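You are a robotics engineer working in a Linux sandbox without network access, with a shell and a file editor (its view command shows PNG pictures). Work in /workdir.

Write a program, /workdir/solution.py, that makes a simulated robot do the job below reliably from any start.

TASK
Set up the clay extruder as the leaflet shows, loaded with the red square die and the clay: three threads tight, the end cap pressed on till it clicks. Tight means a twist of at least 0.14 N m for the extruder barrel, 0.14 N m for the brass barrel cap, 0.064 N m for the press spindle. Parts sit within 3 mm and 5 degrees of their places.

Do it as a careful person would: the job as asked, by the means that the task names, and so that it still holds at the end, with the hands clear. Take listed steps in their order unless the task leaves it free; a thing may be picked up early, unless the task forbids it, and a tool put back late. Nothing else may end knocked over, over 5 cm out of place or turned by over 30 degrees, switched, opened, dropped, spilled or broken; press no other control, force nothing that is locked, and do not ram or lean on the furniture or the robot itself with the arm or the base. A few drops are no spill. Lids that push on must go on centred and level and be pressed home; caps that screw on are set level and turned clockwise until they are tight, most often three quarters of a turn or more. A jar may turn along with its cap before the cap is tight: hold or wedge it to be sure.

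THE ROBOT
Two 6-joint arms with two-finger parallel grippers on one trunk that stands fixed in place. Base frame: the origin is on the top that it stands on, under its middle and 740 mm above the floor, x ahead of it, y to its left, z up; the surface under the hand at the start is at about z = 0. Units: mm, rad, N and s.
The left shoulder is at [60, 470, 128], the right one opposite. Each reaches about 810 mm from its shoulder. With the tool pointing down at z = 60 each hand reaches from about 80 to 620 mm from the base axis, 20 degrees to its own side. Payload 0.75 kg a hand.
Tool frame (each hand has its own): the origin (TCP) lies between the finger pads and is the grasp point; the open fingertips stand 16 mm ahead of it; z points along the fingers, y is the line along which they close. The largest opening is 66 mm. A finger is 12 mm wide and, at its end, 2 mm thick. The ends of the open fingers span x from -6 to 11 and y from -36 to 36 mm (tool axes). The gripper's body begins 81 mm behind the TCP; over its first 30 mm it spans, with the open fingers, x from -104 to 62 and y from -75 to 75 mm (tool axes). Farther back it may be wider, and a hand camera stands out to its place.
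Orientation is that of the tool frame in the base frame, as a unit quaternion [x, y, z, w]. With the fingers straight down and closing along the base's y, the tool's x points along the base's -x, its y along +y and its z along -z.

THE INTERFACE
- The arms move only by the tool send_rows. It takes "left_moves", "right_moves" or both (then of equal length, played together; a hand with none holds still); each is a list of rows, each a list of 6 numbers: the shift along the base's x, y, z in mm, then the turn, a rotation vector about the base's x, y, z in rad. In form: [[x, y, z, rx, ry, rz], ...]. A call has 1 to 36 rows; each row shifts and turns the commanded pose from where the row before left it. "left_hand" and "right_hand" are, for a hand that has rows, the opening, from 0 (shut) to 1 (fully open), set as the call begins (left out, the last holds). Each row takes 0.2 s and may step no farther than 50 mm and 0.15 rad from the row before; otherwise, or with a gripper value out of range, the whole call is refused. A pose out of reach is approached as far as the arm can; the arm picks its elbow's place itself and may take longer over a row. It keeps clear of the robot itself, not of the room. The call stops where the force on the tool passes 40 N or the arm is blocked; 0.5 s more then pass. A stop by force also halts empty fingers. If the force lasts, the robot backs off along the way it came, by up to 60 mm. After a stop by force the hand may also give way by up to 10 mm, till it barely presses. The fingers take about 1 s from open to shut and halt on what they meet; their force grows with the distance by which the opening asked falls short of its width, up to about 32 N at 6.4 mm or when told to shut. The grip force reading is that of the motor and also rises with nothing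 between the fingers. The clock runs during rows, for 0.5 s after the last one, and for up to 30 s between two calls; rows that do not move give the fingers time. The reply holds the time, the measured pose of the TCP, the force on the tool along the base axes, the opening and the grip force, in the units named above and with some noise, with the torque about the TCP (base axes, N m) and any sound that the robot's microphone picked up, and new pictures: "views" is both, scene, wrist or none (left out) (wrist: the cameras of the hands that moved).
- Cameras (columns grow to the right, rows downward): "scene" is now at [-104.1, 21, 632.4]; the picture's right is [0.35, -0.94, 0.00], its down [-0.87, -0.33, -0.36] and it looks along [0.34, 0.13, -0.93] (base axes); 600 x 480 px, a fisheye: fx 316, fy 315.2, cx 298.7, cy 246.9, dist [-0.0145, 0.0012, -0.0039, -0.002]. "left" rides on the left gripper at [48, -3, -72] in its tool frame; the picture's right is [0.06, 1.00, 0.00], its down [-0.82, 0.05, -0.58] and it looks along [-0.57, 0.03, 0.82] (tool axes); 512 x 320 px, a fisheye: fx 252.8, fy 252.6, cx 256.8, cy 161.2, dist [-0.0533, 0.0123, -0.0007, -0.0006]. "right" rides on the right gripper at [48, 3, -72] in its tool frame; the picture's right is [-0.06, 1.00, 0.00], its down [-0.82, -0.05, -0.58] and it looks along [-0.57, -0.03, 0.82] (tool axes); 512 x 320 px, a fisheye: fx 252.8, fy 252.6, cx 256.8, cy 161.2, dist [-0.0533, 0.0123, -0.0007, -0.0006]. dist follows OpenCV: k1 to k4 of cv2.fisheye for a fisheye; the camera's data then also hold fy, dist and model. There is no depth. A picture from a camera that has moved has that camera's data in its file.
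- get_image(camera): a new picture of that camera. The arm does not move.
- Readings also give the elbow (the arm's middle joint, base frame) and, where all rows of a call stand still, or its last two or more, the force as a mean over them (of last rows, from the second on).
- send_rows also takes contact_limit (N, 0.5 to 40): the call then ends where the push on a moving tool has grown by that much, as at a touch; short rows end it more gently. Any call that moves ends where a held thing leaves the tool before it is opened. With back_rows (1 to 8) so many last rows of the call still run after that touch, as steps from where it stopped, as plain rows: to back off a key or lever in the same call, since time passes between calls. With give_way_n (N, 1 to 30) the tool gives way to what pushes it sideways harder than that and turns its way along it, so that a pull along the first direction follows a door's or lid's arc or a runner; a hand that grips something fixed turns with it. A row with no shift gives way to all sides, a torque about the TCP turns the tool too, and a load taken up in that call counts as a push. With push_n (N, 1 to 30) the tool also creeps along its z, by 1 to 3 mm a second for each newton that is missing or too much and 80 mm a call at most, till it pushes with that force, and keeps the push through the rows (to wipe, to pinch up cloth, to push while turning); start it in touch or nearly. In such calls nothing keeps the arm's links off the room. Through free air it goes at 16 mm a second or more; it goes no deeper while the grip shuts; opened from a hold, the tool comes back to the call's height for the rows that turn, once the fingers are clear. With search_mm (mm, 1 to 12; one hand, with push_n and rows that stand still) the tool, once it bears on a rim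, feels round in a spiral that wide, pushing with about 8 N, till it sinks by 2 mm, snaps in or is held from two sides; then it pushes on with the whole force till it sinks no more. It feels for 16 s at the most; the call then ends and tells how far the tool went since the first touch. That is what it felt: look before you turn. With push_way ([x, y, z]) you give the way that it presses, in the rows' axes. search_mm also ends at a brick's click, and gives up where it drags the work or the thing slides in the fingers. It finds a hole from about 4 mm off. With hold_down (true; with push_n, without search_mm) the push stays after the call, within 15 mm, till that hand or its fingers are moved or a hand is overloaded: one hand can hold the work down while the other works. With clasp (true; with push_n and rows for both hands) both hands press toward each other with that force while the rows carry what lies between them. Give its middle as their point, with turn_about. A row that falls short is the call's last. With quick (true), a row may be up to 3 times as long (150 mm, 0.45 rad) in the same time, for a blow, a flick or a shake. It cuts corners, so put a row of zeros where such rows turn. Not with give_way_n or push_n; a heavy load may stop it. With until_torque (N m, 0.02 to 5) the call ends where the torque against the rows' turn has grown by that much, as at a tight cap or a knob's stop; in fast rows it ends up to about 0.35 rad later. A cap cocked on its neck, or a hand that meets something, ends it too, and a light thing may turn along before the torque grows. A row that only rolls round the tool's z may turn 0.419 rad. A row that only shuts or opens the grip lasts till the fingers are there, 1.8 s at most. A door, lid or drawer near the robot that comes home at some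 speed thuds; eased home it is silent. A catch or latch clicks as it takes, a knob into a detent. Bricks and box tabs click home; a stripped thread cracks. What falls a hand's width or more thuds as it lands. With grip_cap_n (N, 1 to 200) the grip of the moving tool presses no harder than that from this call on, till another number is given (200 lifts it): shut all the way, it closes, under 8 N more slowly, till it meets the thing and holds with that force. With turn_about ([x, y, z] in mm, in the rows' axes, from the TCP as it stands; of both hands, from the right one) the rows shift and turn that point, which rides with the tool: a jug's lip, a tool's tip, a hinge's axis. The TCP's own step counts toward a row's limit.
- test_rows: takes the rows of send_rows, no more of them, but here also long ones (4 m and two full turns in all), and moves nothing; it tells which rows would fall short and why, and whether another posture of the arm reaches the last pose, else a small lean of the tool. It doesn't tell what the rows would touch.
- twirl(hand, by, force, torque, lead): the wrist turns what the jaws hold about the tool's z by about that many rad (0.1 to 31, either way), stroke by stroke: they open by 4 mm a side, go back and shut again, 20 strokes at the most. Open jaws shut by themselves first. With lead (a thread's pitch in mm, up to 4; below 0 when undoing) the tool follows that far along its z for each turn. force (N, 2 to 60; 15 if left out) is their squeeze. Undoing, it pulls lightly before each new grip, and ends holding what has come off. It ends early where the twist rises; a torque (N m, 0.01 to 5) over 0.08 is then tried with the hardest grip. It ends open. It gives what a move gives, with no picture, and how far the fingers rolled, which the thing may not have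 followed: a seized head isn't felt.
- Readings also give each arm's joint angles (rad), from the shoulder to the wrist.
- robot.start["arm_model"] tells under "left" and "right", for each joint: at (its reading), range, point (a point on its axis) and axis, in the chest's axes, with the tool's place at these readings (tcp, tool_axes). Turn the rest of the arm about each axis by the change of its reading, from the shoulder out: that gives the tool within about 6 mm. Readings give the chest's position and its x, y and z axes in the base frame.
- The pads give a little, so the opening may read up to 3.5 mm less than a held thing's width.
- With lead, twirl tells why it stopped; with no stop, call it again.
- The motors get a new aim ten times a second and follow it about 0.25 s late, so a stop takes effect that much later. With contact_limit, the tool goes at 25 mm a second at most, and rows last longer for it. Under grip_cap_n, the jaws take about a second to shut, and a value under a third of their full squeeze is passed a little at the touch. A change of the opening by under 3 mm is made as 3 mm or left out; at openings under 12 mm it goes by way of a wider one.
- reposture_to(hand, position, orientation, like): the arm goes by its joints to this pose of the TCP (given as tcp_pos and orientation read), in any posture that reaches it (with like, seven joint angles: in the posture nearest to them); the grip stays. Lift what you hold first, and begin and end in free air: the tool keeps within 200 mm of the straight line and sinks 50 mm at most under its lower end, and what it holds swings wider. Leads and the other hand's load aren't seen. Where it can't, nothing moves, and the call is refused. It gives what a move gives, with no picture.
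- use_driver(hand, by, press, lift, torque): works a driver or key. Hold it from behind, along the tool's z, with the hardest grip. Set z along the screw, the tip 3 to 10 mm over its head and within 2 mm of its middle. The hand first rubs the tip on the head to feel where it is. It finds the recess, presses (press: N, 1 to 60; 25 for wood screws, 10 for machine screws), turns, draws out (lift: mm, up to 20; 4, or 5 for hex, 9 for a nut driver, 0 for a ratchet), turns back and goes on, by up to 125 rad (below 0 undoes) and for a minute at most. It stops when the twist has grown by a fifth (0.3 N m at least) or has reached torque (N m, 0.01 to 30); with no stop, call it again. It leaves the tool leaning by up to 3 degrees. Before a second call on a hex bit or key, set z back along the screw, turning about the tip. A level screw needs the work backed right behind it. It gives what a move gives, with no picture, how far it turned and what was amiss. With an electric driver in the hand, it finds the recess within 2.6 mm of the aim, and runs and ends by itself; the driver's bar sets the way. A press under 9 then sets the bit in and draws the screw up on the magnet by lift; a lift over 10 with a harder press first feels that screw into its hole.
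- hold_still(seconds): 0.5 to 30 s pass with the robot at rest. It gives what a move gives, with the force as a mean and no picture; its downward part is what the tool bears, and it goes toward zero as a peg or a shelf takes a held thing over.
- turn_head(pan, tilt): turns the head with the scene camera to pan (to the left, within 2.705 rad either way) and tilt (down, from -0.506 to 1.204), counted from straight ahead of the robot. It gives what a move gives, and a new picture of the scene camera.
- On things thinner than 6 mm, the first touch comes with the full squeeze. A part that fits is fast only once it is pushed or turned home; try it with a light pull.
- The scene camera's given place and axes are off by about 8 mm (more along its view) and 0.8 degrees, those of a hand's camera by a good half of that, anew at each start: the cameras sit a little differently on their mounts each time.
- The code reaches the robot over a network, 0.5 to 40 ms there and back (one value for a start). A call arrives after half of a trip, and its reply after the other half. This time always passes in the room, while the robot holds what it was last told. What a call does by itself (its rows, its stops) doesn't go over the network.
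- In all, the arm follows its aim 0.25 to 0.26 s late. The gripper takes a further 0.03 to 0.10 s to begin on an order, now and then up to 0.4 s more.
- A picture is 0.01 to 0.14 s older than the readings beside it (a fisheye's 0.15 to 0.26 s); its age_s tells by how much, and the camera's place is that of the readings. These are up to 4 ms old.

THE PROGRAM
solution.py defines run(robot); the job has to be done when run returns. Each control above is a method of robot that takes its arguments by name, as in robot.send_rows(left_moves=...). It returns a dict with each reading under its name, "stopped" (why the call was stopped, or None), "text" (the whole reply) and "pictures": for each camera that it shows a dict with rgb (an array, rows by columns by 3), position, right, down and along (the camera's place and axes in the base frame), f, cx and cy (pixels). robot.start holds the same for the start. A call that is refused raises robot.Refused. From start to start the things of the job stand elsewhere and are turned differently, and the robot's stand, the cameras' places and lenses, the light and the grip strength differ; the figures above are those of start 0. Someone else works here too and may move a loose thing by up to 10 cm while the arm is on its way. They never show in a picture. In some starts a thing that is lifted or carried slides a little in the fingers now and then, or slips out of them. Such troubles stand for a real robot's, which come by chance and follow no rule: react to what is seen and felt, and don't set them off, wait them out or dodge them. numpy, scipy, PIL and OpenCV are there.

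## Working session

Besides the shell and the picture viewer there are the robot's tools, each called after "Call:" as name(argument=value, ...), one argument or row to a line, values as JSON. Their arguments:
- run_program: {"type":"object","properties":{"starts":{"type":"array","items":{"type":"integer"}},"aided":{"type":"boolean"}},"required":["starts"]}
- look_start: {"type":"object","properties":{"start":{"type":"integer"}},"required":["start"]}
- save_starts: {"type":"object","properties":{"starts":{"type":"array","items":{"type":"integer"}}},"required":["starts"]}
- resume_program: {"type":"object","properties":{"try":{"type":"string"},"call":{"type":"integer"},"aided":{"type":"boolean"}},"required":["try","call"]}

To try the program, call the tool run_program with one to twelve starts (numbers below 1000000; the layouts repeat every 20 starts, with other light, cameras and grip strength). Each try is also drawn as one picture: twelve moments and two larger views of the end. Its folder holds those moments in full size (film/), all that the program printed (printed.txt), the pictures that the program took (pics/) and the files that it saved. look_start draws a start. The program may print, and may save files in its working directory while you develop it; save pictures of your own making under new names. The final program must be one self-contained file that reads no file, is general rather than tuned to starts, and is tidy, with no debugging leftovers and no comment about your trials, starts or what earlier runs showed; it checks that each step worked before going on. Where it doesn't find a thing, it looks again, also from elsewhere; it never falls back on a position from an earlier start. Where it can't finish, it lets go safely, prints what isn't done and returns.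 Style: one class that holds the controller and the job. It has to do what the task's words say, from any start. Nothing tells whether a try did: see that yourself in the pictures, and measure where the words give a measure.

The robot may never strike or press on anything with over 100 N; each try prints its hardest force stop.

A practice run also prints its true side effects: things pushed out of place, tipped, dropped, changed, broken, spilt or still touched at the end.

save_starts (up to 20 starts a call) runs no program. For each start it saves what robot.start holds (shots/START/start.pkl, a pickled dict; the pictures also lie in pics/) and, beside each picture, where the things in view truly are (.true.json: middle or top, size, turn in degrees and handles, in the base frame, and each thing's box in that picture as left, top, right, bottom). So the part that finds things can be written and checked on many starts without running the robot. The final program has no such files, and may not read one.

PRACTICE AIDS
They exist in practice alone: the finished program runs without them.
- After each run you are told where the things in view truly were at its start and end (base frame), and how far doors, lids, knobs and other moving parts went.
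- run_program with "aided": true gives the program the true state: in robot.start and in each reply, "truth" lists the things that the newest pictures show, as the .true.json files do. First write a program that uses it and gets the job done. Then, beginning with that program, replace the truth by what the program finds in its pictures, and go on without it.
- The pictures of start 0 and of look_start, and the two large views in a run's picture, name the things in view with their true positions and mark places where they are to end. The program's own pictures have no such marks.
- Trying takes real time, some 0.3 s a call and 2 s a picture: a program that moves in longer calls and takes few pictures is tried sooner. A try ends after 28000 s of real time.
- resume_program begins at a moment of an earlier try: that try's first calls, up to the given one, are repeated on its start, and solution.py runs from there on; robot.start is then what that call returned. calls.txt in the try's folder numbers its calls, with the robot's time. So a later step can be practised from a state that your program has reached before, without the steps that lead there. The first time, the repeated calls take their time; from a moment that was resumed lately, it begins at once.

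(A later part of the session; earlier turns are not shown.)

```bash
cd /workdir/work; wc -l src/*.py dev.py; cat build.sh; cat src/90_job.py
```

```text
   84 src/00_geometry.py
  132 src/10_shapes.py
  115 src/20_things.py
  222 src/30_vision.py
  120 src/40_arm.py
  273 src/50_motion.py
  214 src/60_seeing.py
  220 src/70_handling.py
  175 src/80_fitting.py
  105 src/90_job.py
  108 dev.py
 1768 total
#!/bin/bash
cat /workdir/work/src/*.py > /workdir/work/job.py
    # -------- the job

    def free_hand(self, arm, keep):
        """After a setback: leaves a part that is in, opens an empty hand, and sets a held part aside unless it is kept."""
        name = arm.held
        self.relax(arm)
        if name is not None:
            at, seat = self.held_at(arm), resting(name)
            seated = norm((at - seat)[:2, 3]) < 6 and at[2, 3] < seat[2, 3] + 2
            if name in self.wound or (seated and not STEPS[name].pitch):
                return self.let_go(arm, standing(*seat[:2, 3], at[2, 3], yaw_of(at)))
            if self.opening(arm) > STEPS[name].width - 6:
                self.withdraw(arm)
                return None if keep else self.set_aside(arm)
        arm.held = None
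        self.set_fingers(arm, self.opening(arm) + 10)

    def withdraw(self, arm):
        """Takes a held part back out of the extruder."""
        at, entry = self.held_at(arm), entering(arm.held)
        if norm(at[:2, 3]) < 100 and at[2, 3] < entry[2, 3] + 5 * (arm.held == 'tray'):
            self.glide(arm, self.line(arm, self.stand @ pose((entry - at)[:3, 3]) @ at @ inv(arm.grip), 4))

    def take_stock(self, keep):
        """Frees the hands and finds out how everything stands."""
        for arm in self.arms:
            self.free_hand(arm, keep)
        if any(arm.held for arm in self.arms):
            return
        for arm in self.arms:
            self.park(arm)
        self.survey()
        for arm in self.arms:
            if not arm.calibrated:
                self.calibrate(arm)
        self.search()
        for name in [name for name in STEPS if self.mounted(name)]:
            self.inspect(self.nearest_arm(), name)

    def nearest_arm(self):
        return min(self.arms, key=lambda arm: norm(arm.shoulder - self.stand[:3, 3]))

    def in_the_way(self, name):
        """A part that has to be set aside first: one in the tray's lane, or this one if no hand can fit it from there."""
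        if name == 'tray':
            for other in STEPS:
                if other in self.places and other not in ('tray', 'spindle'):
                    if distance(TRAY_LANE, apply(inv(self.stand), self.places[other][:3, 3] + UP)) < breadth(other):
                        return other
        limit = 100 if name == 'spindle' or name in self.moved else 5
        return name if self.plan(name, self.arms, self.places[name]).cost >= limit else None

    def advance(self, name):
        """Does what comes next for a part."""
        arm = next((arm for arm in self.arms if arm.held == name), None)
        if arm is not None:
            self.install(arm, self.bring(arm))
        elif name not in self.places:
            self.places[name] = self.stand @ resting(name, self.seat_yaws(name)[0])
            self.inspect(self.nearest_arm(), name)
        elif self.mounted(name):
            arm = self.take(name, False)
            self.install(arm, self.nearest_yaw(name, yaw_of(self.held_at(arm))))
        else:
            other = self.in_the_way(name)
            arm = self.pick(other or name, not other)
            if other:
                self.set_aside(arm)
                self.moved.add(other)
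            else:
                self.install(arm, self.bring(arm))

    def fit_part(self, name):
        """Tells whether the part got fitted. After each setback stock is taken anew."""
        for attempt in range(14):
            try:
                if not self.informed:
                    self.take_stock(keep=attempt % 3 != 2 and name in [arm.held for arm in self.arms])
                    self.informed = True
                if name not in self.fitted:
                    self.advance(name)
            except (RuntimeError, self.robot.Refused) as setback:
                self.setback(setback)
                self.informed = False
            if name in self.fitted:
                return True
        return False

    def setback(self, setback):
        print(f'Setback: {setback}.')

    def run(self):
        done = all(self.fit_part(name) for name in STEPS)
        for arm in self.arms:
            for action in (lambda: self.free_hand(arm, keep=False), lambda: self.park(arm)):
                try:
                    action()
                except (RuntimeError, self.robot.Refused) as setback:
                    self.setback(setback)
        print('The extruder is set up.' if done else
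              'Not done: ' + ', '.join(name for name in STEPS if name not in self.fitted) + '.')


def run(robot):
    ExtruderJob(robot).run()
```

```bash
cd /workdir/work; cat src/80_fitting.py; cat dev.py
```

```text
    # -------- fitting

    def held_at(self, arm):
        """The held part's pose in the stand's axes."""
        return inv(self.stand) @ self.tool(arm) @ arm.grip

    def holding_at(self, arm, places, yaws):
        """The postures that give the held part these places and turns in the stand's axes."""
        return self.postures(arm, self.stand @ pose(places, about(2, yaws)) @ inv(arm.grip))

    def descend(self, arm, goal, first, last, rub=False):
        """Tells the soft arm to take the held part from one height to another over a pose in the stand's axes.

        What stops the part is pressed gently by that, and with rub the hand then goes round in a small circle.
        """
        places = np.outer(np.r_[first, np.linspace(first, last, 2 + int(abs(first - last) / 1.5))], UP)
        if rub:
            places = np.vstack([places, np.c_[ngon(10, 2.5), np.full(10, last)], last * UP])
        self.follow(arm, self.holding_at(arm, goal[:3, 3] * (1, 1, 0) + places, yaw_of(goal)))
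        return self.held_at(arm)[2, 3]

    def pass_rim(self, arm, goal, rim, turns):
        """Feels for the way past an edge, a little aside or turned if need be. Gives the pose that fits, or None."""
        for trial, offset in enumerate(PECKS):
            tried = pose(offset) @ goal @ standing(yaw=turns[trial // 2 % len(turns)])
            if self.descend(arm, tried, rim + 2.5, rim - 4, trial > 0) < max(rim - 2, goal[2, 3] + 1.3):
                return tried
        return None

    def lower(self, arm, goal, rims):
        """Sets the held part down at a pose in the stand's axes, past the edges at these heights.

        Tells whether it got there. A thread may stay on its edge, since it drops in as it is turned.
        """
        rest = goal[2, 3]
        if rims:
            over = self.stand @ raised(goal, rims[0] + 2.5 - rest) @ inv(arm.grip)
            self.glide(arm, self.line(arm, over, 2))
            self.settle(arm, over, arm.grip[:3, 3])
        for rim in [rim for rim in rims if rim > rest + 1.5]:
            passed = self.pass_rim(arm, goal, rim, (0,) if rim == rims[0] else (0, 0.3, -0.3, 0))
            if passed is None and rim > rest + 4:
                return False
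            goal = goal if passed is None else pose(goal[:3, 3], passed[:3, :3])
        for rub in (False, True):
            if self.descend(arm, goal, self.held_at(arm)[2, 3], rest - 4, rub) < rest + 3:
                break
        if rims and rims[0] < rest + 10:
            self.check_grip(arm)
        return self.is_down(arm, goal)

    def is_down(self, arm, goal):
        """Tells whether the held part is at a pose in the stand's axes, so that it may be let go."""
        at = self.held_at(arm)
        return norm((at - goal)[:2, 3]) < 8 and at[2, 3] < goal[2, 3] + 3.3 and at[:3, 2] @ goal[:3, 2] > np.cos(0.15)

    def slide(self, arm, yaw):
        """Slides the held tray into the stand's tunnel as far as the back wall. Tells whether it got there."""
        start, seat = self.held_at(arm)[0, 3], resting('tray')[:3, 3]
        if start < seat[0] - 30:
            front = (inv(self.held_at(arm)) @ pose(self.held_at(arm)[:3, 3] + (65, 0, 0)))[:3, 3]
            mouth = self.stand @ standing(seat[0] - 64, 0, seat[2] + 4, yaw) @ inv(arm.grip)
            self.glide(arm, self.line(arm, mouth, 4))
            self.settle(arm, mouth, apply(arm.grip, front))
            start = self.held_at(arm)[0, 3]
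        for end in (max(start, seat[0] - 46), seat[0] + 2.5):
            places = np.linspace((start, 0, seat[2] + 4), (end, 0, seat[2] + 3), 2 + int((end - start) / 3))
            self.follow(arm, self.holding_at(arm, places, yaw))
            start = self.held_at(arm)[0, 3]
            if start < end - 7:
                return False
        self.follow(arm, self.holding_at(arm, np.linspace(places[-1], seat + (2, 0, -3), 4), yaw))
        return True

    def strokes(self, arm, name, tool, yaws):
        """How far clockwise a hand can follow a part from each turn; tool is its pose at the turn 0."""
        turns = np.linspace(TURN, 0, 72, endpoint=False)
        joints = self.postures(arm, self.stand @ pose(turn=about(2, turns)) @ tool)
        fine = within_range(joints, 0.1)
        fine[fine] = self.clearance(arm, joints[fine], STEPS[name].width + 14, self.obstacles(arm, ('stand',))) > 10
        firsts = np.round(-np.asarray(yaws) / TURN * 72).astype(int)
        return np.maximum(np.cumprod(fine[(firsts[:, None] + np.arange(72)) % 72], 1).sum(1) - 1, 0) * TURN / 72

    def regrip(self, arm, height):
        """Opens the fingers, swings back round the part and grips it anew. Gives its turn and the next stroke."""
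        name, step = arm.held, STEPS[arm.held]
        self.relax(arm)
        self.set_fingers(arm, step.width + 14)
        yaws, holds = self.seat_yaws(name), [grasp_of(step, 0, tilt) for tilt in TILTS]
        strokes = np.array([self.strokes(arm, name, raised(hold, height), yaws) for hold in holds])
        best = np.argmax(strokes.max(1) - 0.7 * tilt_cost(np.array(TILTS)))
        yaw, stroke, arm.grip = yaws[strokes[best].argmax()], strokes[best].max(), inv(holds[best])
        back = self.holding_at(arm, height * UP, yaw - np.linspace(stroke, 0, 2 + int(stroke / 0.17)))
        back = back[abs(back - self.posture(arm)).sum(1).argmin():]
        self.glide(arm, np.vstack([self.line(arm, self.tool(arm, back[0]), 6), back]))
        self.settle(arm, self.tool(arm, back[-1]), tolerance=1.2)
        self.close_on(arm, name)
        return yaw, stroke

    def screw(self, arm, yaw):
        """Turns the held part clockwise, stroke by stroke, until it is tight.

        Where the thread's end is due or a twist has been felt, it goes in small steps, till the twist has
        grown well beyond what is needed.
        """
        name, step, small = arm.held, STEPS[arm.held], 0.08
        length = (step.rest - step.seat) / step.pitch * TURN
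        stroke = self.strokes(arm, name, resting(name) @ inv(arm.grip), [yaw])[0]
        turned, wary_till, felt = self.wound.get(name, 0.0), 0.0, [FREE_TWIST] * 3

        def height(angle):
            return step.rest - step.pitch * np.minimum(angle, length) / TURN

        while turned < length + 1.5 * TURN:
            self.wound[name] = min(turned, length - 1.2)
            if stroke < small / 2:
                yaw, stroke = self.regrip(arm, height(turned))
            wary = turned < wary_till or turned > length - 1.2
            reach = min(stroke, small if wary else min(length - turned - 1.1, 1.5))
            turns = np.linspace(0, reach, 2 + int(reach / 0.085))[1:]
            path = self.holding_at(arm, np.outer(height(turned + turns) - 4 * (turned < 1), UP), yaw - turns)
            if self.follow(arm, path, **({} if wary else {'until_torque': 0.2})):
                turned += max(wrap(yaw - yaw_of(self.held_at(arm))), small)
                stroke, wary_till = 0.0, turned + 0.6
                continue
            yaw, stroke, turned = yaw - reach, stroke - reach, turned + reach
            felt.append(self.reply[arm.name + '_wrist_torque'][2])
            excess = np.array(felt[-5:]) - np.percentile(felt, 40) - step.twist_needed
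            self.trace(arm, name, turned, felt, excess)
            if wary and (excess[-1] > 0.17 or (excess > 0.06).sum() >= 3):
                return
        raise RuntimeError(f'the {name} does not get tight')

    def press(self, arm):
        """Presses the held end cap down, harder and harder, till its click is heard."""
        posture = self.posture(arm)
        for force in (10, 14, 18, 23, 28):
            self.follow(arm, [posture], ease=4, push=force)
            if arm.held in self.fastened:
                return
        raise RuntimeError('the end cap does not click')

    def inspect(self, arm, name):
        """Looks at how a part sits on the extruder, from elsewhere too if need be, and notes it as fitted if it is."""
        for view in self.look_round(arm, self.places[name][:3, 3] + KINDS[name].height * UP, (130, 170, 220), 4):
            self.sight_stand(view)
            if self.measure(view, name, on_extruder(name)):
                break
        else:
            self.forget(name)
            raise RuntimeError(f'the {name} is not seen on the extruder')
        seen = inv(self.stand) @ self.places[name]
        yaw = self.nearest_yaw(name, yaw_of(seen))
        seat = standing(*resting(name)[:2, 3], STEPS[name].seat, yaw)
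        off = untwist(inv(seat) @ seen)
        self.trace2(arm, name, off)
        askew = name in ('tray', 'die') and (abs(off) > (1.8, 1.8, 3.2, 0.06, 0.06, 0.05)).any()
        if not askew and (name in self.fastened or name not in FASTENED):
            self.fitted[name] = seen if name == 'tray' else seat @ standing(yaw=off[5])
            del self.places[name]

    def install(self, arm, yaw):
        """Fits the held part, which is at its entry or already on the extruder, lets go and looks at it."""
        name, step = arm.held, STEPS[arm.held]
        if name not in self.wound:
            if not (self.slide(arm, yaw) if name == 'tray' else self.lower(arm, resting(name, yaw), step.rims)):
                raise RuntimeError(f'the {name} does not go in')
        if step.pitch:
            self.screw(arm, yaw)
            self.fastened.add(name)
        if name == 'end cap':
            self.press(arm)
        self.let_go(arm, standing(*resting(name)[:2, 3], step.seat, yaw_of(self.held_at(arm))))
        self.inspect(arm, name)

import sys,os,pickle,time,traceback,json
sys.path.insert(0,'/workdir/work')
import numpy as np, cv2
import job
from job import *
np.set_printoptions(precision=1,suppress=True,linewidth=220)
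TN={'tray':'catch tray','block':'spindle block','cap':'brass barrel cap','wheel':'hand wheel','barrel':'extruder barrel','clay':'terracotta clay roll','die':'square die','spindle':'press spindle'}
LOG=open('log.txt','a')
def log(*a):
    print(f'[{P.n}]',*a,file=LOG,flush=True)
class P:
    n=0
class Proxy:
    def __init__(s,r): s.r=r; s.start=r.start; s.Refused=r.Refused; s.truth={}; s.pic=None
    def __getattr__(s,k):
        f=getattr(s.r,k)
        def g(**kw):
            rep=f(**kw); P.n+=1
            for t in rep.get('truth') or []: s.truth[t['name']]=t
            for c in (rep.get('pictures') or {}).values(): s.pic=c
            if rep.get('stopped'): log('STOP',k,rep['stopped'])
            for line in rep['text'].split('\n'):
                if 'sound' in line.lower() or 'hear' in line.lower(): log('SOUND',line,rep.get('heard'))
            return rep
        return g
def overlay(view,items,name,scale=2):
    im=cv2.resize((255*(view.rgb[:,:,::-1]/255.)**.75).astype(np.uint8),None,fx=scale,fy=scale,interpolation=cv2.INTER_CUBIC)
    for frame,solids in items:
        try: px=edges_of(view,frame,solids,1.2)[1]
        except Exception: continue
        for u,v in (px+.5)*scale:
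            if 0<=u<im.shape[1] and 0<=v<im.shape[0]: im[int(v),int(u)]=(255,0,255)
    cv2.imwrite(name,im,[cv2.IMWRITE_JPEG_QUALITY,92,cv2.IMWRITE_JPEG_SAMPLING_FACTOR,cv2.IMWRITE_JPEG_SAMPLING_FACTOR_444])
_mv=job.make_view
def mv(p):
    v=_mv(p); v.rgb=p['rgb']; v.n=P.n; v.k=0; return v
job.make_view=mv
_fit=job.fit
SAVE=[True]; DUMP=[True]
def fit2(view,solids,place,mean,cov,reaches,blockers=()):
    r=_fit(view,solids,place,mean,cov,reaches,blockers)
    if view.rgb.shape[1]==512:
        view.k+=1; who=sys._getframe(1).f_code.co_name
        if who=='register': who=sys._getframe(2).f_code.co_name
        d=untwist(inv(place(mean))@place(r.state))
        log(f' fit {view.n}_{view.k} {who} found {r.found:.2f} merit {r.merit:.2f} moved',d[:3],np.degrees(d[3:]))
        if DUMP[0]:
            nm=[k for k,t in KINDS.items() if t.solids is solids]; nm=nm[0] if nm else who
            cam=view.camera(view.eye.state) if hasattr(view,'eye') else None
            pickle.dump(dict(name=nm,who=who,rgb=view.rgb,mask=np.packbits(view.mask),focal=view.focal,middle=view.middle,bend=view.bend,frame=place(r.state),prior=place(mean),found=r.found,cam=cam,blockers=blockers,solids=solids),open(f'f{view.n:04d}_{view.k}.pkl','wb'))
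        if SAVE[0]: overlay(view,[(place(r.state),solids)],f'o{view.n:04d}_{view.k}.jpg')
    return r
job.fit=fit2
class Dev(ExtruderJob):
    def tr(s,name):
        t=s.robot.truth.get(TN.get(name,name)); return t and (t['centre'],t['yaw'],t['tilt'],t['foot_top_z'])
    def ft(s,arm):
        r=s.reply; n=arm.name
        return f"F{np.array(r.get(n+'_mean force',r[n+'_ft_force']))} T{np.round(r[n+'_wrist_torque'],2).tolist()} open {r[n+'_opening']} grip {r[n+'_finger_force']}"
    def follow(s,arm,path,*a,**k):
        q0=s.posture(arm); out=super().follow(arm,path,*a,**k)
        if len(path):
            q=s.posture(arm); e=s.tool(arm)[:3,3]-s.tool(arm,path[-1])[:3,3]
            f=sys._getframe(1); f=f.f_back if f.f_code.co_name=='glide' else f
            log('  go',arm.name[0],f.f_code.co_name,len(path),'at',s.tool(arm)[:3,3],'err',e,'dq',(1000*(q-path[-1])).round().astype(int))
        return out
    G=[1.0]
    def gain(s,arm): return s.G[0]
    def settle(s,arm,goal,point=PINCH,tolerance=0.8):
        s.G[0]=(1.0,0.7,0.45)[P.n%3]; n=P.n; super().settle(arm,goal,point,tolerance)
        miss=apply(goal,point)-(s.tool(arm)@pose(point))[:3,3]
        log(' SETTLE',s.G[0],tolerance,P.n-n,round(norm(miss[:2]),2),round(miss[2],2)); s.G[0]=1.0
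    def tug(s,arm):
        z=s.foot(arm)
        try: super().tug(arm)
        finally: log('TUG',arm.held,z,s.foot(arm))
    def mark(s,label):
        d={k:v for k,v in s.__dict__.items() if k not in('robot','reply')}
        pickle.dump((P.n,d),open(f'ck_{label}.pkl','wb')); log('CHECKPOINT',label)
    def restore(s,folder,label):
        P.n,d=pickle.load(open(f'/workdir/runs/{folder}/ck_{label}.pkl','rb')); s.__dict__.update(d)
    def foot(s,arm): return s.held_at(arm)[:3,3]
    def trace(s,arm,name,turned,felt,excess):
        log('  tw',name,round(turned/TURN,3),felt[-1],round(excess[-1],2),s.foot(arm),s.opening(arm))
    def trace2(s,arm,name,off):
        log('INSPECT',name,off[:3],np.degrees(off[3:]),'truth',s.tr(name),'stand',s.stand[:2,3])
    def setback(s,e):
        log('SETBACK',e,'<',' '.join(f.name for f in traceback.extract_tb(e.__traceback__)[1:]))
    def advance(s,name):
        s.mark(f'{P.n}'); log('ADVANCE',name,'t',s.reply['t']); super().advance(name)
    def take(s,name,to_fit):
        arm=super().take(name,to_fit); T=s.tool(arm)
        log('TOOK',name,arm.name,'fit' if to_fit else 'aside','at',(T@arm.grip)[:3,3],'tilt %.2f'%np.arccos(-T[2,2]),s.ft(arm),s.tr(name)); return arm
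    def check_grip(s,arm):
        g=arm.grip; v=super().check_grip(arm); d=untwist(inv(g)@arm.grip)
        if norm(d[:3])>1.5 or norm(d[3:])>.04: log('SLID',arm.held,d[:3],np.degrees(d[3:]),s.tr(arm.held))
        return v
    def lower(s,arm,goal,touch):
        n=P.n; ok=super().lower(arm,goal,touch); log('LOWER',arm.held,ok,P.n-n,s.foot(arm),s.ft(arm)); return ok
    def screw(s,arm,yaw):
        super().screw(arm,yaw); log('TIGHT',arm.held,s.ft(arm))
    def survey(s):
        super().survey(); log('SURVEY missing',s.missing())
    def txt(s): return ' | '.join(l for l in s.reply['text'].split('\n') if not any(l.startswith(k) for k in ('left_','right_','t:','chest','head','truth')))[:500]
def guard(f):
    try: f()
    except Exception:
        log(traceback.format_exc()); print('EXC',traceback.format_exc()[-400:])
```

```bash
cd /workdir/work; cat src/00_geometry.py src/10_shapes.py src/20_things.py
```

```text
"""Sets up the clay extruder as its leaflet shows.

The head camera finds the stand and the parts. Each hand then calibrates itself on the stand, picks a
part under its own camera, measures how the part lies in the fingers and fits it with a gentle push.
Units are mm, rad, N and s; a pose is a 4 x 4 matrix.
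"""
from types import SimpleNamespace as Record

import cv2
import numpy as np
from numpy.linalg import norm
from scipy.spatial.transform import Rotation

TURN = 2 * np.pi
UP = np.array([0.0, 0.0, 1.0])


# ---------------------------------------------------------------- poses

def pose(place=(0, 0, 0), turn=np.eye(3)):
    place, turn = np.asarray(place, float), np.asarray(turn, float)
    result = np.zeros(np.broadcast_shapes(place.shape[:-1], turn.shape[:-2]) + (4, 4))
    result[..., :3, :3], result[..., :3, 3], result[..., 3, 3] = turn, place, 1
    return result


def about(axis, angle):
    """The rotation (or many of them) about axis 0, 1 or 2."""
    angle = np.asarray(angle, float)
    i, j = (axis + 1) % 3, (axis + 2) % 3
    result = np.zeros(angle.shape + (3, 3))
    result[..., axis, axis] = 1
    result[..., i, i] = result[..., j, j] = np.cos(angle)
    result[..., j, i], result[..., i, j] = np.sin(angle), -np.sin(angle)
    return result


def standing(x=0.0, y=0.0, z=0.0, yaw=0.0):
    return pose((x, y, z), about(2, yaw))


def yaw_of(frame):
    return np.arctan2(frame[1, 0] - frame[0, 1], frame[0, 0] + frame[1, 1])


def grounded(frame):
    return standing(*frame[:2, 3], 0, yaw_of(frame))


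def inv(frame):
    return np.linalg.inv(frame)


def apply(frame, points):
    return np.asarray(points, float) @ frame[:3, :3].T + frame[:3, 3]


def twist(step):
    """The pose of a shift and a rotation vector."""
    return pose(step[:3], cv2.Rodrigues(np.array(step[3:6], float))[0])


def untwist(frame):
    return np.r_[frame[:3, 3], Rotation.from_matrix(frame[:3, :3]).as_rotvec()]


def row_between(before, after):
    """The shift and the turn, both along the base's axes, from one pose to another."""
    return untwist(pose(after[:3, 3] - before[:3, 3], after[:3, :3] @ before[:3, :3].T))


def wrap(angle, period=TURN):
    return (angle + period / 2) % period - period / 2


def lattice(*axes):
    return np.stack(np.meshgrid(*axes), -1).reshape(-1, len(axes))


def span(reach, step):
    count = int(reach / step)
    return np.arange(-count, count + 1) * float(step)


# ---------------------------------------------------------------- shapes

def tube(outer, low, high, inner=0.0):
    return Record(kind='tube', outer=outer, inner=inner, low=low, high=high)


def bevelled(radius, high, bevel, low=0.0):
    """A cylinder with bevelled edges, as two tubes."""
    return [tube(radius, low + bevel, high - bevel), tube(radius - bevel, high - bevel, high)]


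def prism(corners, low, high, sharp=True):
    return Record(kind='prism', corners=np.array(corners, float), low=low, high=high, sharp=sharp)


def box(x0, x1, y0, y1, low, high):
    return prism([(x0, y0), (x1, y0), (x1, y1), (x0, y1)], low, high)


def mark(corners, height):
    """A closed line on a level face, such as the edge of a hole."""
    return Record(kind='mark', corners=np.array(corners, float), low=height, high=height, sharp=False)


def ngon(count, radius, phase=0.0, middle=(0, 0)):
    angles = phase + np.arange(count) * TURN / count
    return np.c_[radius * np.cos(angles), radius * np.sin(angles)] + middle


def rounded(half_length, half_width, radius):
    """The corners of an oblong whose own corners are rounded."""
    arc = ngon(8, radius)[:3] + (half_length - radius, half_width - radius)
    half = np.vstack([arc, arc[::-1] * (-1, 1)])
    return np.vstack([half, -half])


def lifted(solids, height, yaw=0.0):
    result = [Record(**{**vars(s), 'low': s.low + height, 'high': s.high + height}) for s in solids]
    for solid in result:
        if solid.kind != 'tube':
            solid.corners = solid.corners @ about(2, yaw)[:2, :2].T
    return result


def outline(solids, eye, step):
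    """Points along the edges and contours that the eye may see, with their directions."""
    points, ways = [], []

    def shares(length):
        count = max(2, int(length / step))
        return (np.arange(count) + 0.5) / count

    def line(start, end):
        way = np.subtract(end, start)
        if norm(way) > 0.5:
            share = shares(norm(way))
            points.append(start + share[:, None] * way)
            ways.append(np.tile(way / norm(way), (len(share), 1)))

    for solid in solids:
        heights = {solid.low, solid.high}
        if solid.kind == 'tube':
            for radius in {solid.inner, solid.outer} - {0}:
                angles = shares(TURN * radius) * TURN
                for z in heights:
                    points.append(np.c_[radius * np.cos(angles), radius * np.sin(angles), np.full(len(angles), z)])
                    ways.append(np.c_[-np.sin(angles), np.cos(angles), 0 * angles])
            half = np.arccos(solid.outer / max(norm(eye[:2]), solid.outer))
            for angle in np.arctan2(eye[1], eye[0]) + np.array([-half, half]):
                foot = solid.outer * np.array([np.cos(angle), np.sin(angle)])
                line(np.r_[foot, solid.low], np.r_[foot, solid.high])
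        else:
            for start, end in zip(solid.corners, np.roll(solid.corners, -1, 0)):
                if solid.sharp:
                    line(np.r_[start, solid.low], np.r_[start, solid.high])
                for z in heights:
                    line(np.r_[start, z], np.r_[end, z])
    return np.vstack(points), np.vstack(ways)


def sides(corners):
    """Outward normals and offsets of a polygon's sides."""
    along = np.roll(corners, -1, 0) - corners
    normals = np.c_[along[:, 1], -along[:, 0]] / norm(along, axis=1)[:, None]
    return normals, (corners * normals).sum(1)


def hidden(solids, points, eye):
    """Tells for each point whether a solid lies between it and the eye."""
    ray = eye - points
    length = norm(ray, axis=1)
    ray = ray / length[:, None] + 1e-9
    result = np.zeros(len(points), bool)
    for solid in solids:
        if solid.kind == 'mark':
            continue
        ends = (np.array([[solid.low + 0.02], [solid.high - 0.02]]) - points[:, 2]) / ray[:, 2]
        first, last = np.maximum(ends.min(0), 0), np.minimum(ends.max(0), length)
        if solid.kind == 'tube':
            flat = (ray[:, :2] ** 2).sum(1)
            nearest = -(points[:, :2] * ray[:, :2]).sum(1) / flat
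            inside = 0
            for radius, sign in ((solid.outer - 0.05, 1), (solid.inner + 0.05, -1)):
                half = np.sqrt(np.maximum(nearest ** 2 + (radius ** 2 - (points[:, :2] ** 2).sum(1)) / flat, 0))
                inside += sign * np.maximum(np.minimum(last, nearest + half) - np.maximum(first, nearest - half), 0)
        else:
            normals, offsets = sides(solid.corners)
            rate = ray[:, :2] @ normals.T + 1e-12
            cross = (offsets - 0.05 - points[:, :2] @ normals.T) / rate
            inside = (np.minimum(last, np.where(rate > 0, cross, np.inf).min(1))
                      - np.maximum(first, np.where(rate < 0, cross, -np.inf).max(1)))
        result |= inside > 0.3
    return result


def distance(solids, points):
    """How far each point lies outside the solids; tubes count as full."""
    result = np.full(points.shape[:-1], np.inf)
    for solid in solids:
        if solid.kind == 'mark':
            continue
        if solid.kind == 'tube':
            level = np.hypot(points[..., 0], points[..., 1]) - solid.outer
        else:
            normals, offsets = sides(solid.corners)
            level = (points[..., :2] @ normals.T - offsets).max(-1)
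        upright = np.maximum(solid.low - points[..., 2], points[..., 2] - solid.high)
        outside = np.hypot(np.maximum(level, 0), np.maximum(upright, 0))
        result = np.minimum(result, outside + np.minimum(np.maximum(level, upright), 0))
    return result


# ---------------------------------------------------------------- the things

def kind(solids, patch, colour, spread, folds=0):
    """A thing as it stands on the table.

    patch is the solid that shows its colour: brightness, red and blue as logarithms against the table.
    folds is its rotational symmetry (0: round).
    """
    return Record(solids=solids, patch=patch, colour=np.array(colour), spread=np.array(spread), folds=folds,
                  height=max(solid.high for solid in solids))


STAND = ([box(-110.2, 59.2, -61.6, 61.6, 0, 8), box(-25.4, 23.8, 27.5, 37.7, 8, 50),
          box(-25.4, 23.8, -37.7, -27.5, 8, 50), box(35, 42.6, -25.8, 25.8, 8, 21),
          tube(41, 50, 60, 12.8), tube(22.8, 60, 68, 18.7)]
         + [prism(ngon(6, 6, TURN / 12, middle), 8, 11.8) for middle in lattice((-96.1, 46.2), (-49.2, 49.2))])
TRAY = [prism(rounded(65, 25, 5), 0, 18, sharp=False), mark(rounded(62.5, 22.5, 3), 18)]
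DIE = tube(17.75, 0, 18)
WHEEL = [prism(ngon(16, np.tile([25.7, 28.8], 8)), 0, 14, sharp=False), mark(ngon(6, 6.05, TURN / 4), 14)]
SPINDLE = [tube(5, 1.5, 50.1), tube(10.7, 50.1, 65.4), prism(ngon(6, 5.6), 65.4, 79.8), tube(3.4, 79.8, 88.6)]
BLOCK = box(-30, 30, -30, 30, 0, 32)
SPINDLE_IN_BLOCK = 6.0
IN_BLOCK = (0.4, 0.4, 0.2, 0.03, 0.03, 0.1)
LEAFLET_LEAN = np.arctan2(145, 265)
LEAFLET_FACE = pose((-86, 0, 0), about(1, LEAFLET_LEAN - TURN / 4))
LEAFLET_SHEET = box(0, 302, -210, 210, -1, 0)
LEAFLET_GROUND = box(-95, 600, -225, 225, -1, 300)

KINDS = {
    'stand': kind(STAND, STAND[0], (-0.36, -0.44, -0.02), (0.3, 0.16, 0.12), folds=1),
    'tray': kind(TRAY, TRAY[0], (0.4, -0.05, 0.11), (0.16, 0.07, 0.08), folds=2),
    'block': kind([BLOCK], BLOCK, (0.1, 0.13, -0.19), (0.25, 0.06, 0.08), folds=4),
    'cap': kind([tube(28.8, 1, 14.9), tube(15.85, 14.9, 36, 6.4)], tube(28, 0, 15),
                (-0.35, 0.17, -0.62), (0.3, 0.09, 0.17)),
    'wheel': kind(WHEEL, tube(27, 0, 14), (-0.72, -0.05, 0.14), (0.22, 0.07, 0.09), folds=2),
    'barrel': kind([tube(27.7, 1, 11, 18.2), tube(23.15, 11, 88, 18.2)], tube(17.5, 88, 88),
                   (-0.72, -0.04, 0.11), (0.3, 0.07, 0.09)),
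    'clay': kind(bevelled(17.6, 50, 2), tube(17.5, 0, 49), (-0.15, 0.37, -0.09), (0.25, 0.08, 0.07)),
    'die': kind(bevelled(18, 18, 1) + [mark(ngon(4, 9.2), 18)], DIE, (-0.17, 0.65, 0.04), (0.27, 0.16, 0.07), folds=4),
    'round die': kind([DIE], DIE, (-0.15, -0.28, 0.45), (0.27, 0.11, 0.14)),
    'triangle die': kind([DIE], DIE, (0.0, 0.1, -0.58), (0.25, 0.07, 0.16)),
    'piston': kind(bevelled(18.1, 12.2, 1) + bevelled(7, 32.2, 1.5, 10.7), tube(18.1, 0, 12),
                   (0.36, -0.05, 0.11), (0.2, 0.07, 0.08)),
    'end cap': kind([tube(10, 1, 13.5), mark(ngon(20, 8), 15.5)], tube(10, 0, 14),
                    (-0.11, 0.51, -0.17), (0.25, 0.11, 0.07)),
    'spindle': kind(SPINDLE, SPINDLE[1], (-0.2, -0.04, 0.1), (0.35, 0.06, 0.07), folds=6),
}


def on_table(name, doubt):
    """How doubtful the pose of a thing is that stands on the table within about so many mm."""
    return doubt, doubt, 0.2, 0.002, 0.002, 0.1 if KINDS[name].folds else 1e-4


def on_extruder(name):
    """How doubtful the pose of a part is that has been set on the extruder."""
    if name == 'tray':
        return 4, 2, 0.3, 0.005, 0.005, 0.04
    return 0.5, 0.5, 3 if name == 'die' else 0.7, 0.015, 0.015, 0.1 if KINDS[name].folds else 1e-4


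def breadth(name):
    """How far a thing reaches from its axis."""
    return norm(outline(KINDS[name].solids, UP, 16)[0][:, :2], axis=1).max()


def step_of(tips, width, force, rims, rest, seat, ways=0, behind=0.0, pitch=0.0, twist_needed=0.0):
    """How a part is gripped and fitted.

    tips: height of the fingertips above its foot; ways: the number of ways round to grip it (0: any);
    behind: how far behind its middle it is gripped. The heights of its foot on the extruder: rims, where it
    can bear on an edge on its way down; rest, where the hand sets it down; seat, where it ends.
    """
    return Record(tips=tips, width=width, force=force, rims=rims, rest=rest, seat=seat, ways=ways, behind=behind,
                  pitch=pitch, twist_needed=twist_needed)


STEPS = {
    'tray': step_of(10.5, 50, 28, [8], 8, 8, ways=2, behind=32),
    'die': step_of(9, 36, 32, [68], 61, 60),
    'barrel': step_of(60, 46.3, 32, [68], 66, 60, pitch=2, twist_needed=0.14),
    'clay': step_of(36, 35, 5, [148], 114, 78),
    'piston': step_of(15, 14, 32, [148], 133, 128),
    'cap': step_of(19, 31.7, 32, [148], 145, 139, pitch=2, twist_needed=0.14),
    'spindle': step_of(51, 21.4, 32, [175], 174, 162, pitch=3, twist_needed=0.064),
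    'wheel': step_of(2.5, 56, 28, [251, 242], 228, 228, ways=8),
    'end cap': step_of(3, 20, 28, [251], 244.5, 242.5),
}
TILTS = (0.0, 0.13, 0.26, 0.39, 0.52, -0.26, -0.45)
TRAY_SEAT, TRAY_SLIDE = -30.3, 84.0
TRAY_LANE = [box(-195, -100, -42, 42, 0, 100)]
TABLE = [box(-2000, 2000, -2000, 2000, -100, 0)]
BEYOND_WORK_AREA = [box(-900, 900, -900, -640, 0, 900), box(440, 900, -900, 900, 0, 900),
                    box(320, 440, -900, 900, 0, 120)]
TABLE_POINTS = lattice(np.arange(40, 480, 8), np.arange(-440, 440, 8), [0])
EXACT = (0.15, 0.15, 0.15, 0.001, 0.001, 0.001)
FASTENED = ('barrel', 'cap', 'spindle', 'end cap')
FREE_TWIST = 0.06
PECKS = np.vstack([np.zeros((2, 3)), np.c_[ngon(5, 1.8)[[0, 2, 4, 1, 3]], np.zeros(5)]])


def resting(name, yaw=0.0):
    """Where the hand sets a part down, in the stand's axes, for one turn or many."""
    return pose((TRAY_SEAT * (name == 'tray'), 0, STEPS[name].rest), about(2, yaw))


def entering(name, yaw=0.0):
    """Where a part's fitting begins."""
    return pose(((TRAY_SEAT - TRAY_SLIDE) * (name == 'tray'), 0, STEPS[name].rims[0] + 6), about(2, yaw))


def headroom(name):
    """How far over its grasp the hand clears a part."""
    return KINDS[name].height - STEPS[name].tips + 10
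```

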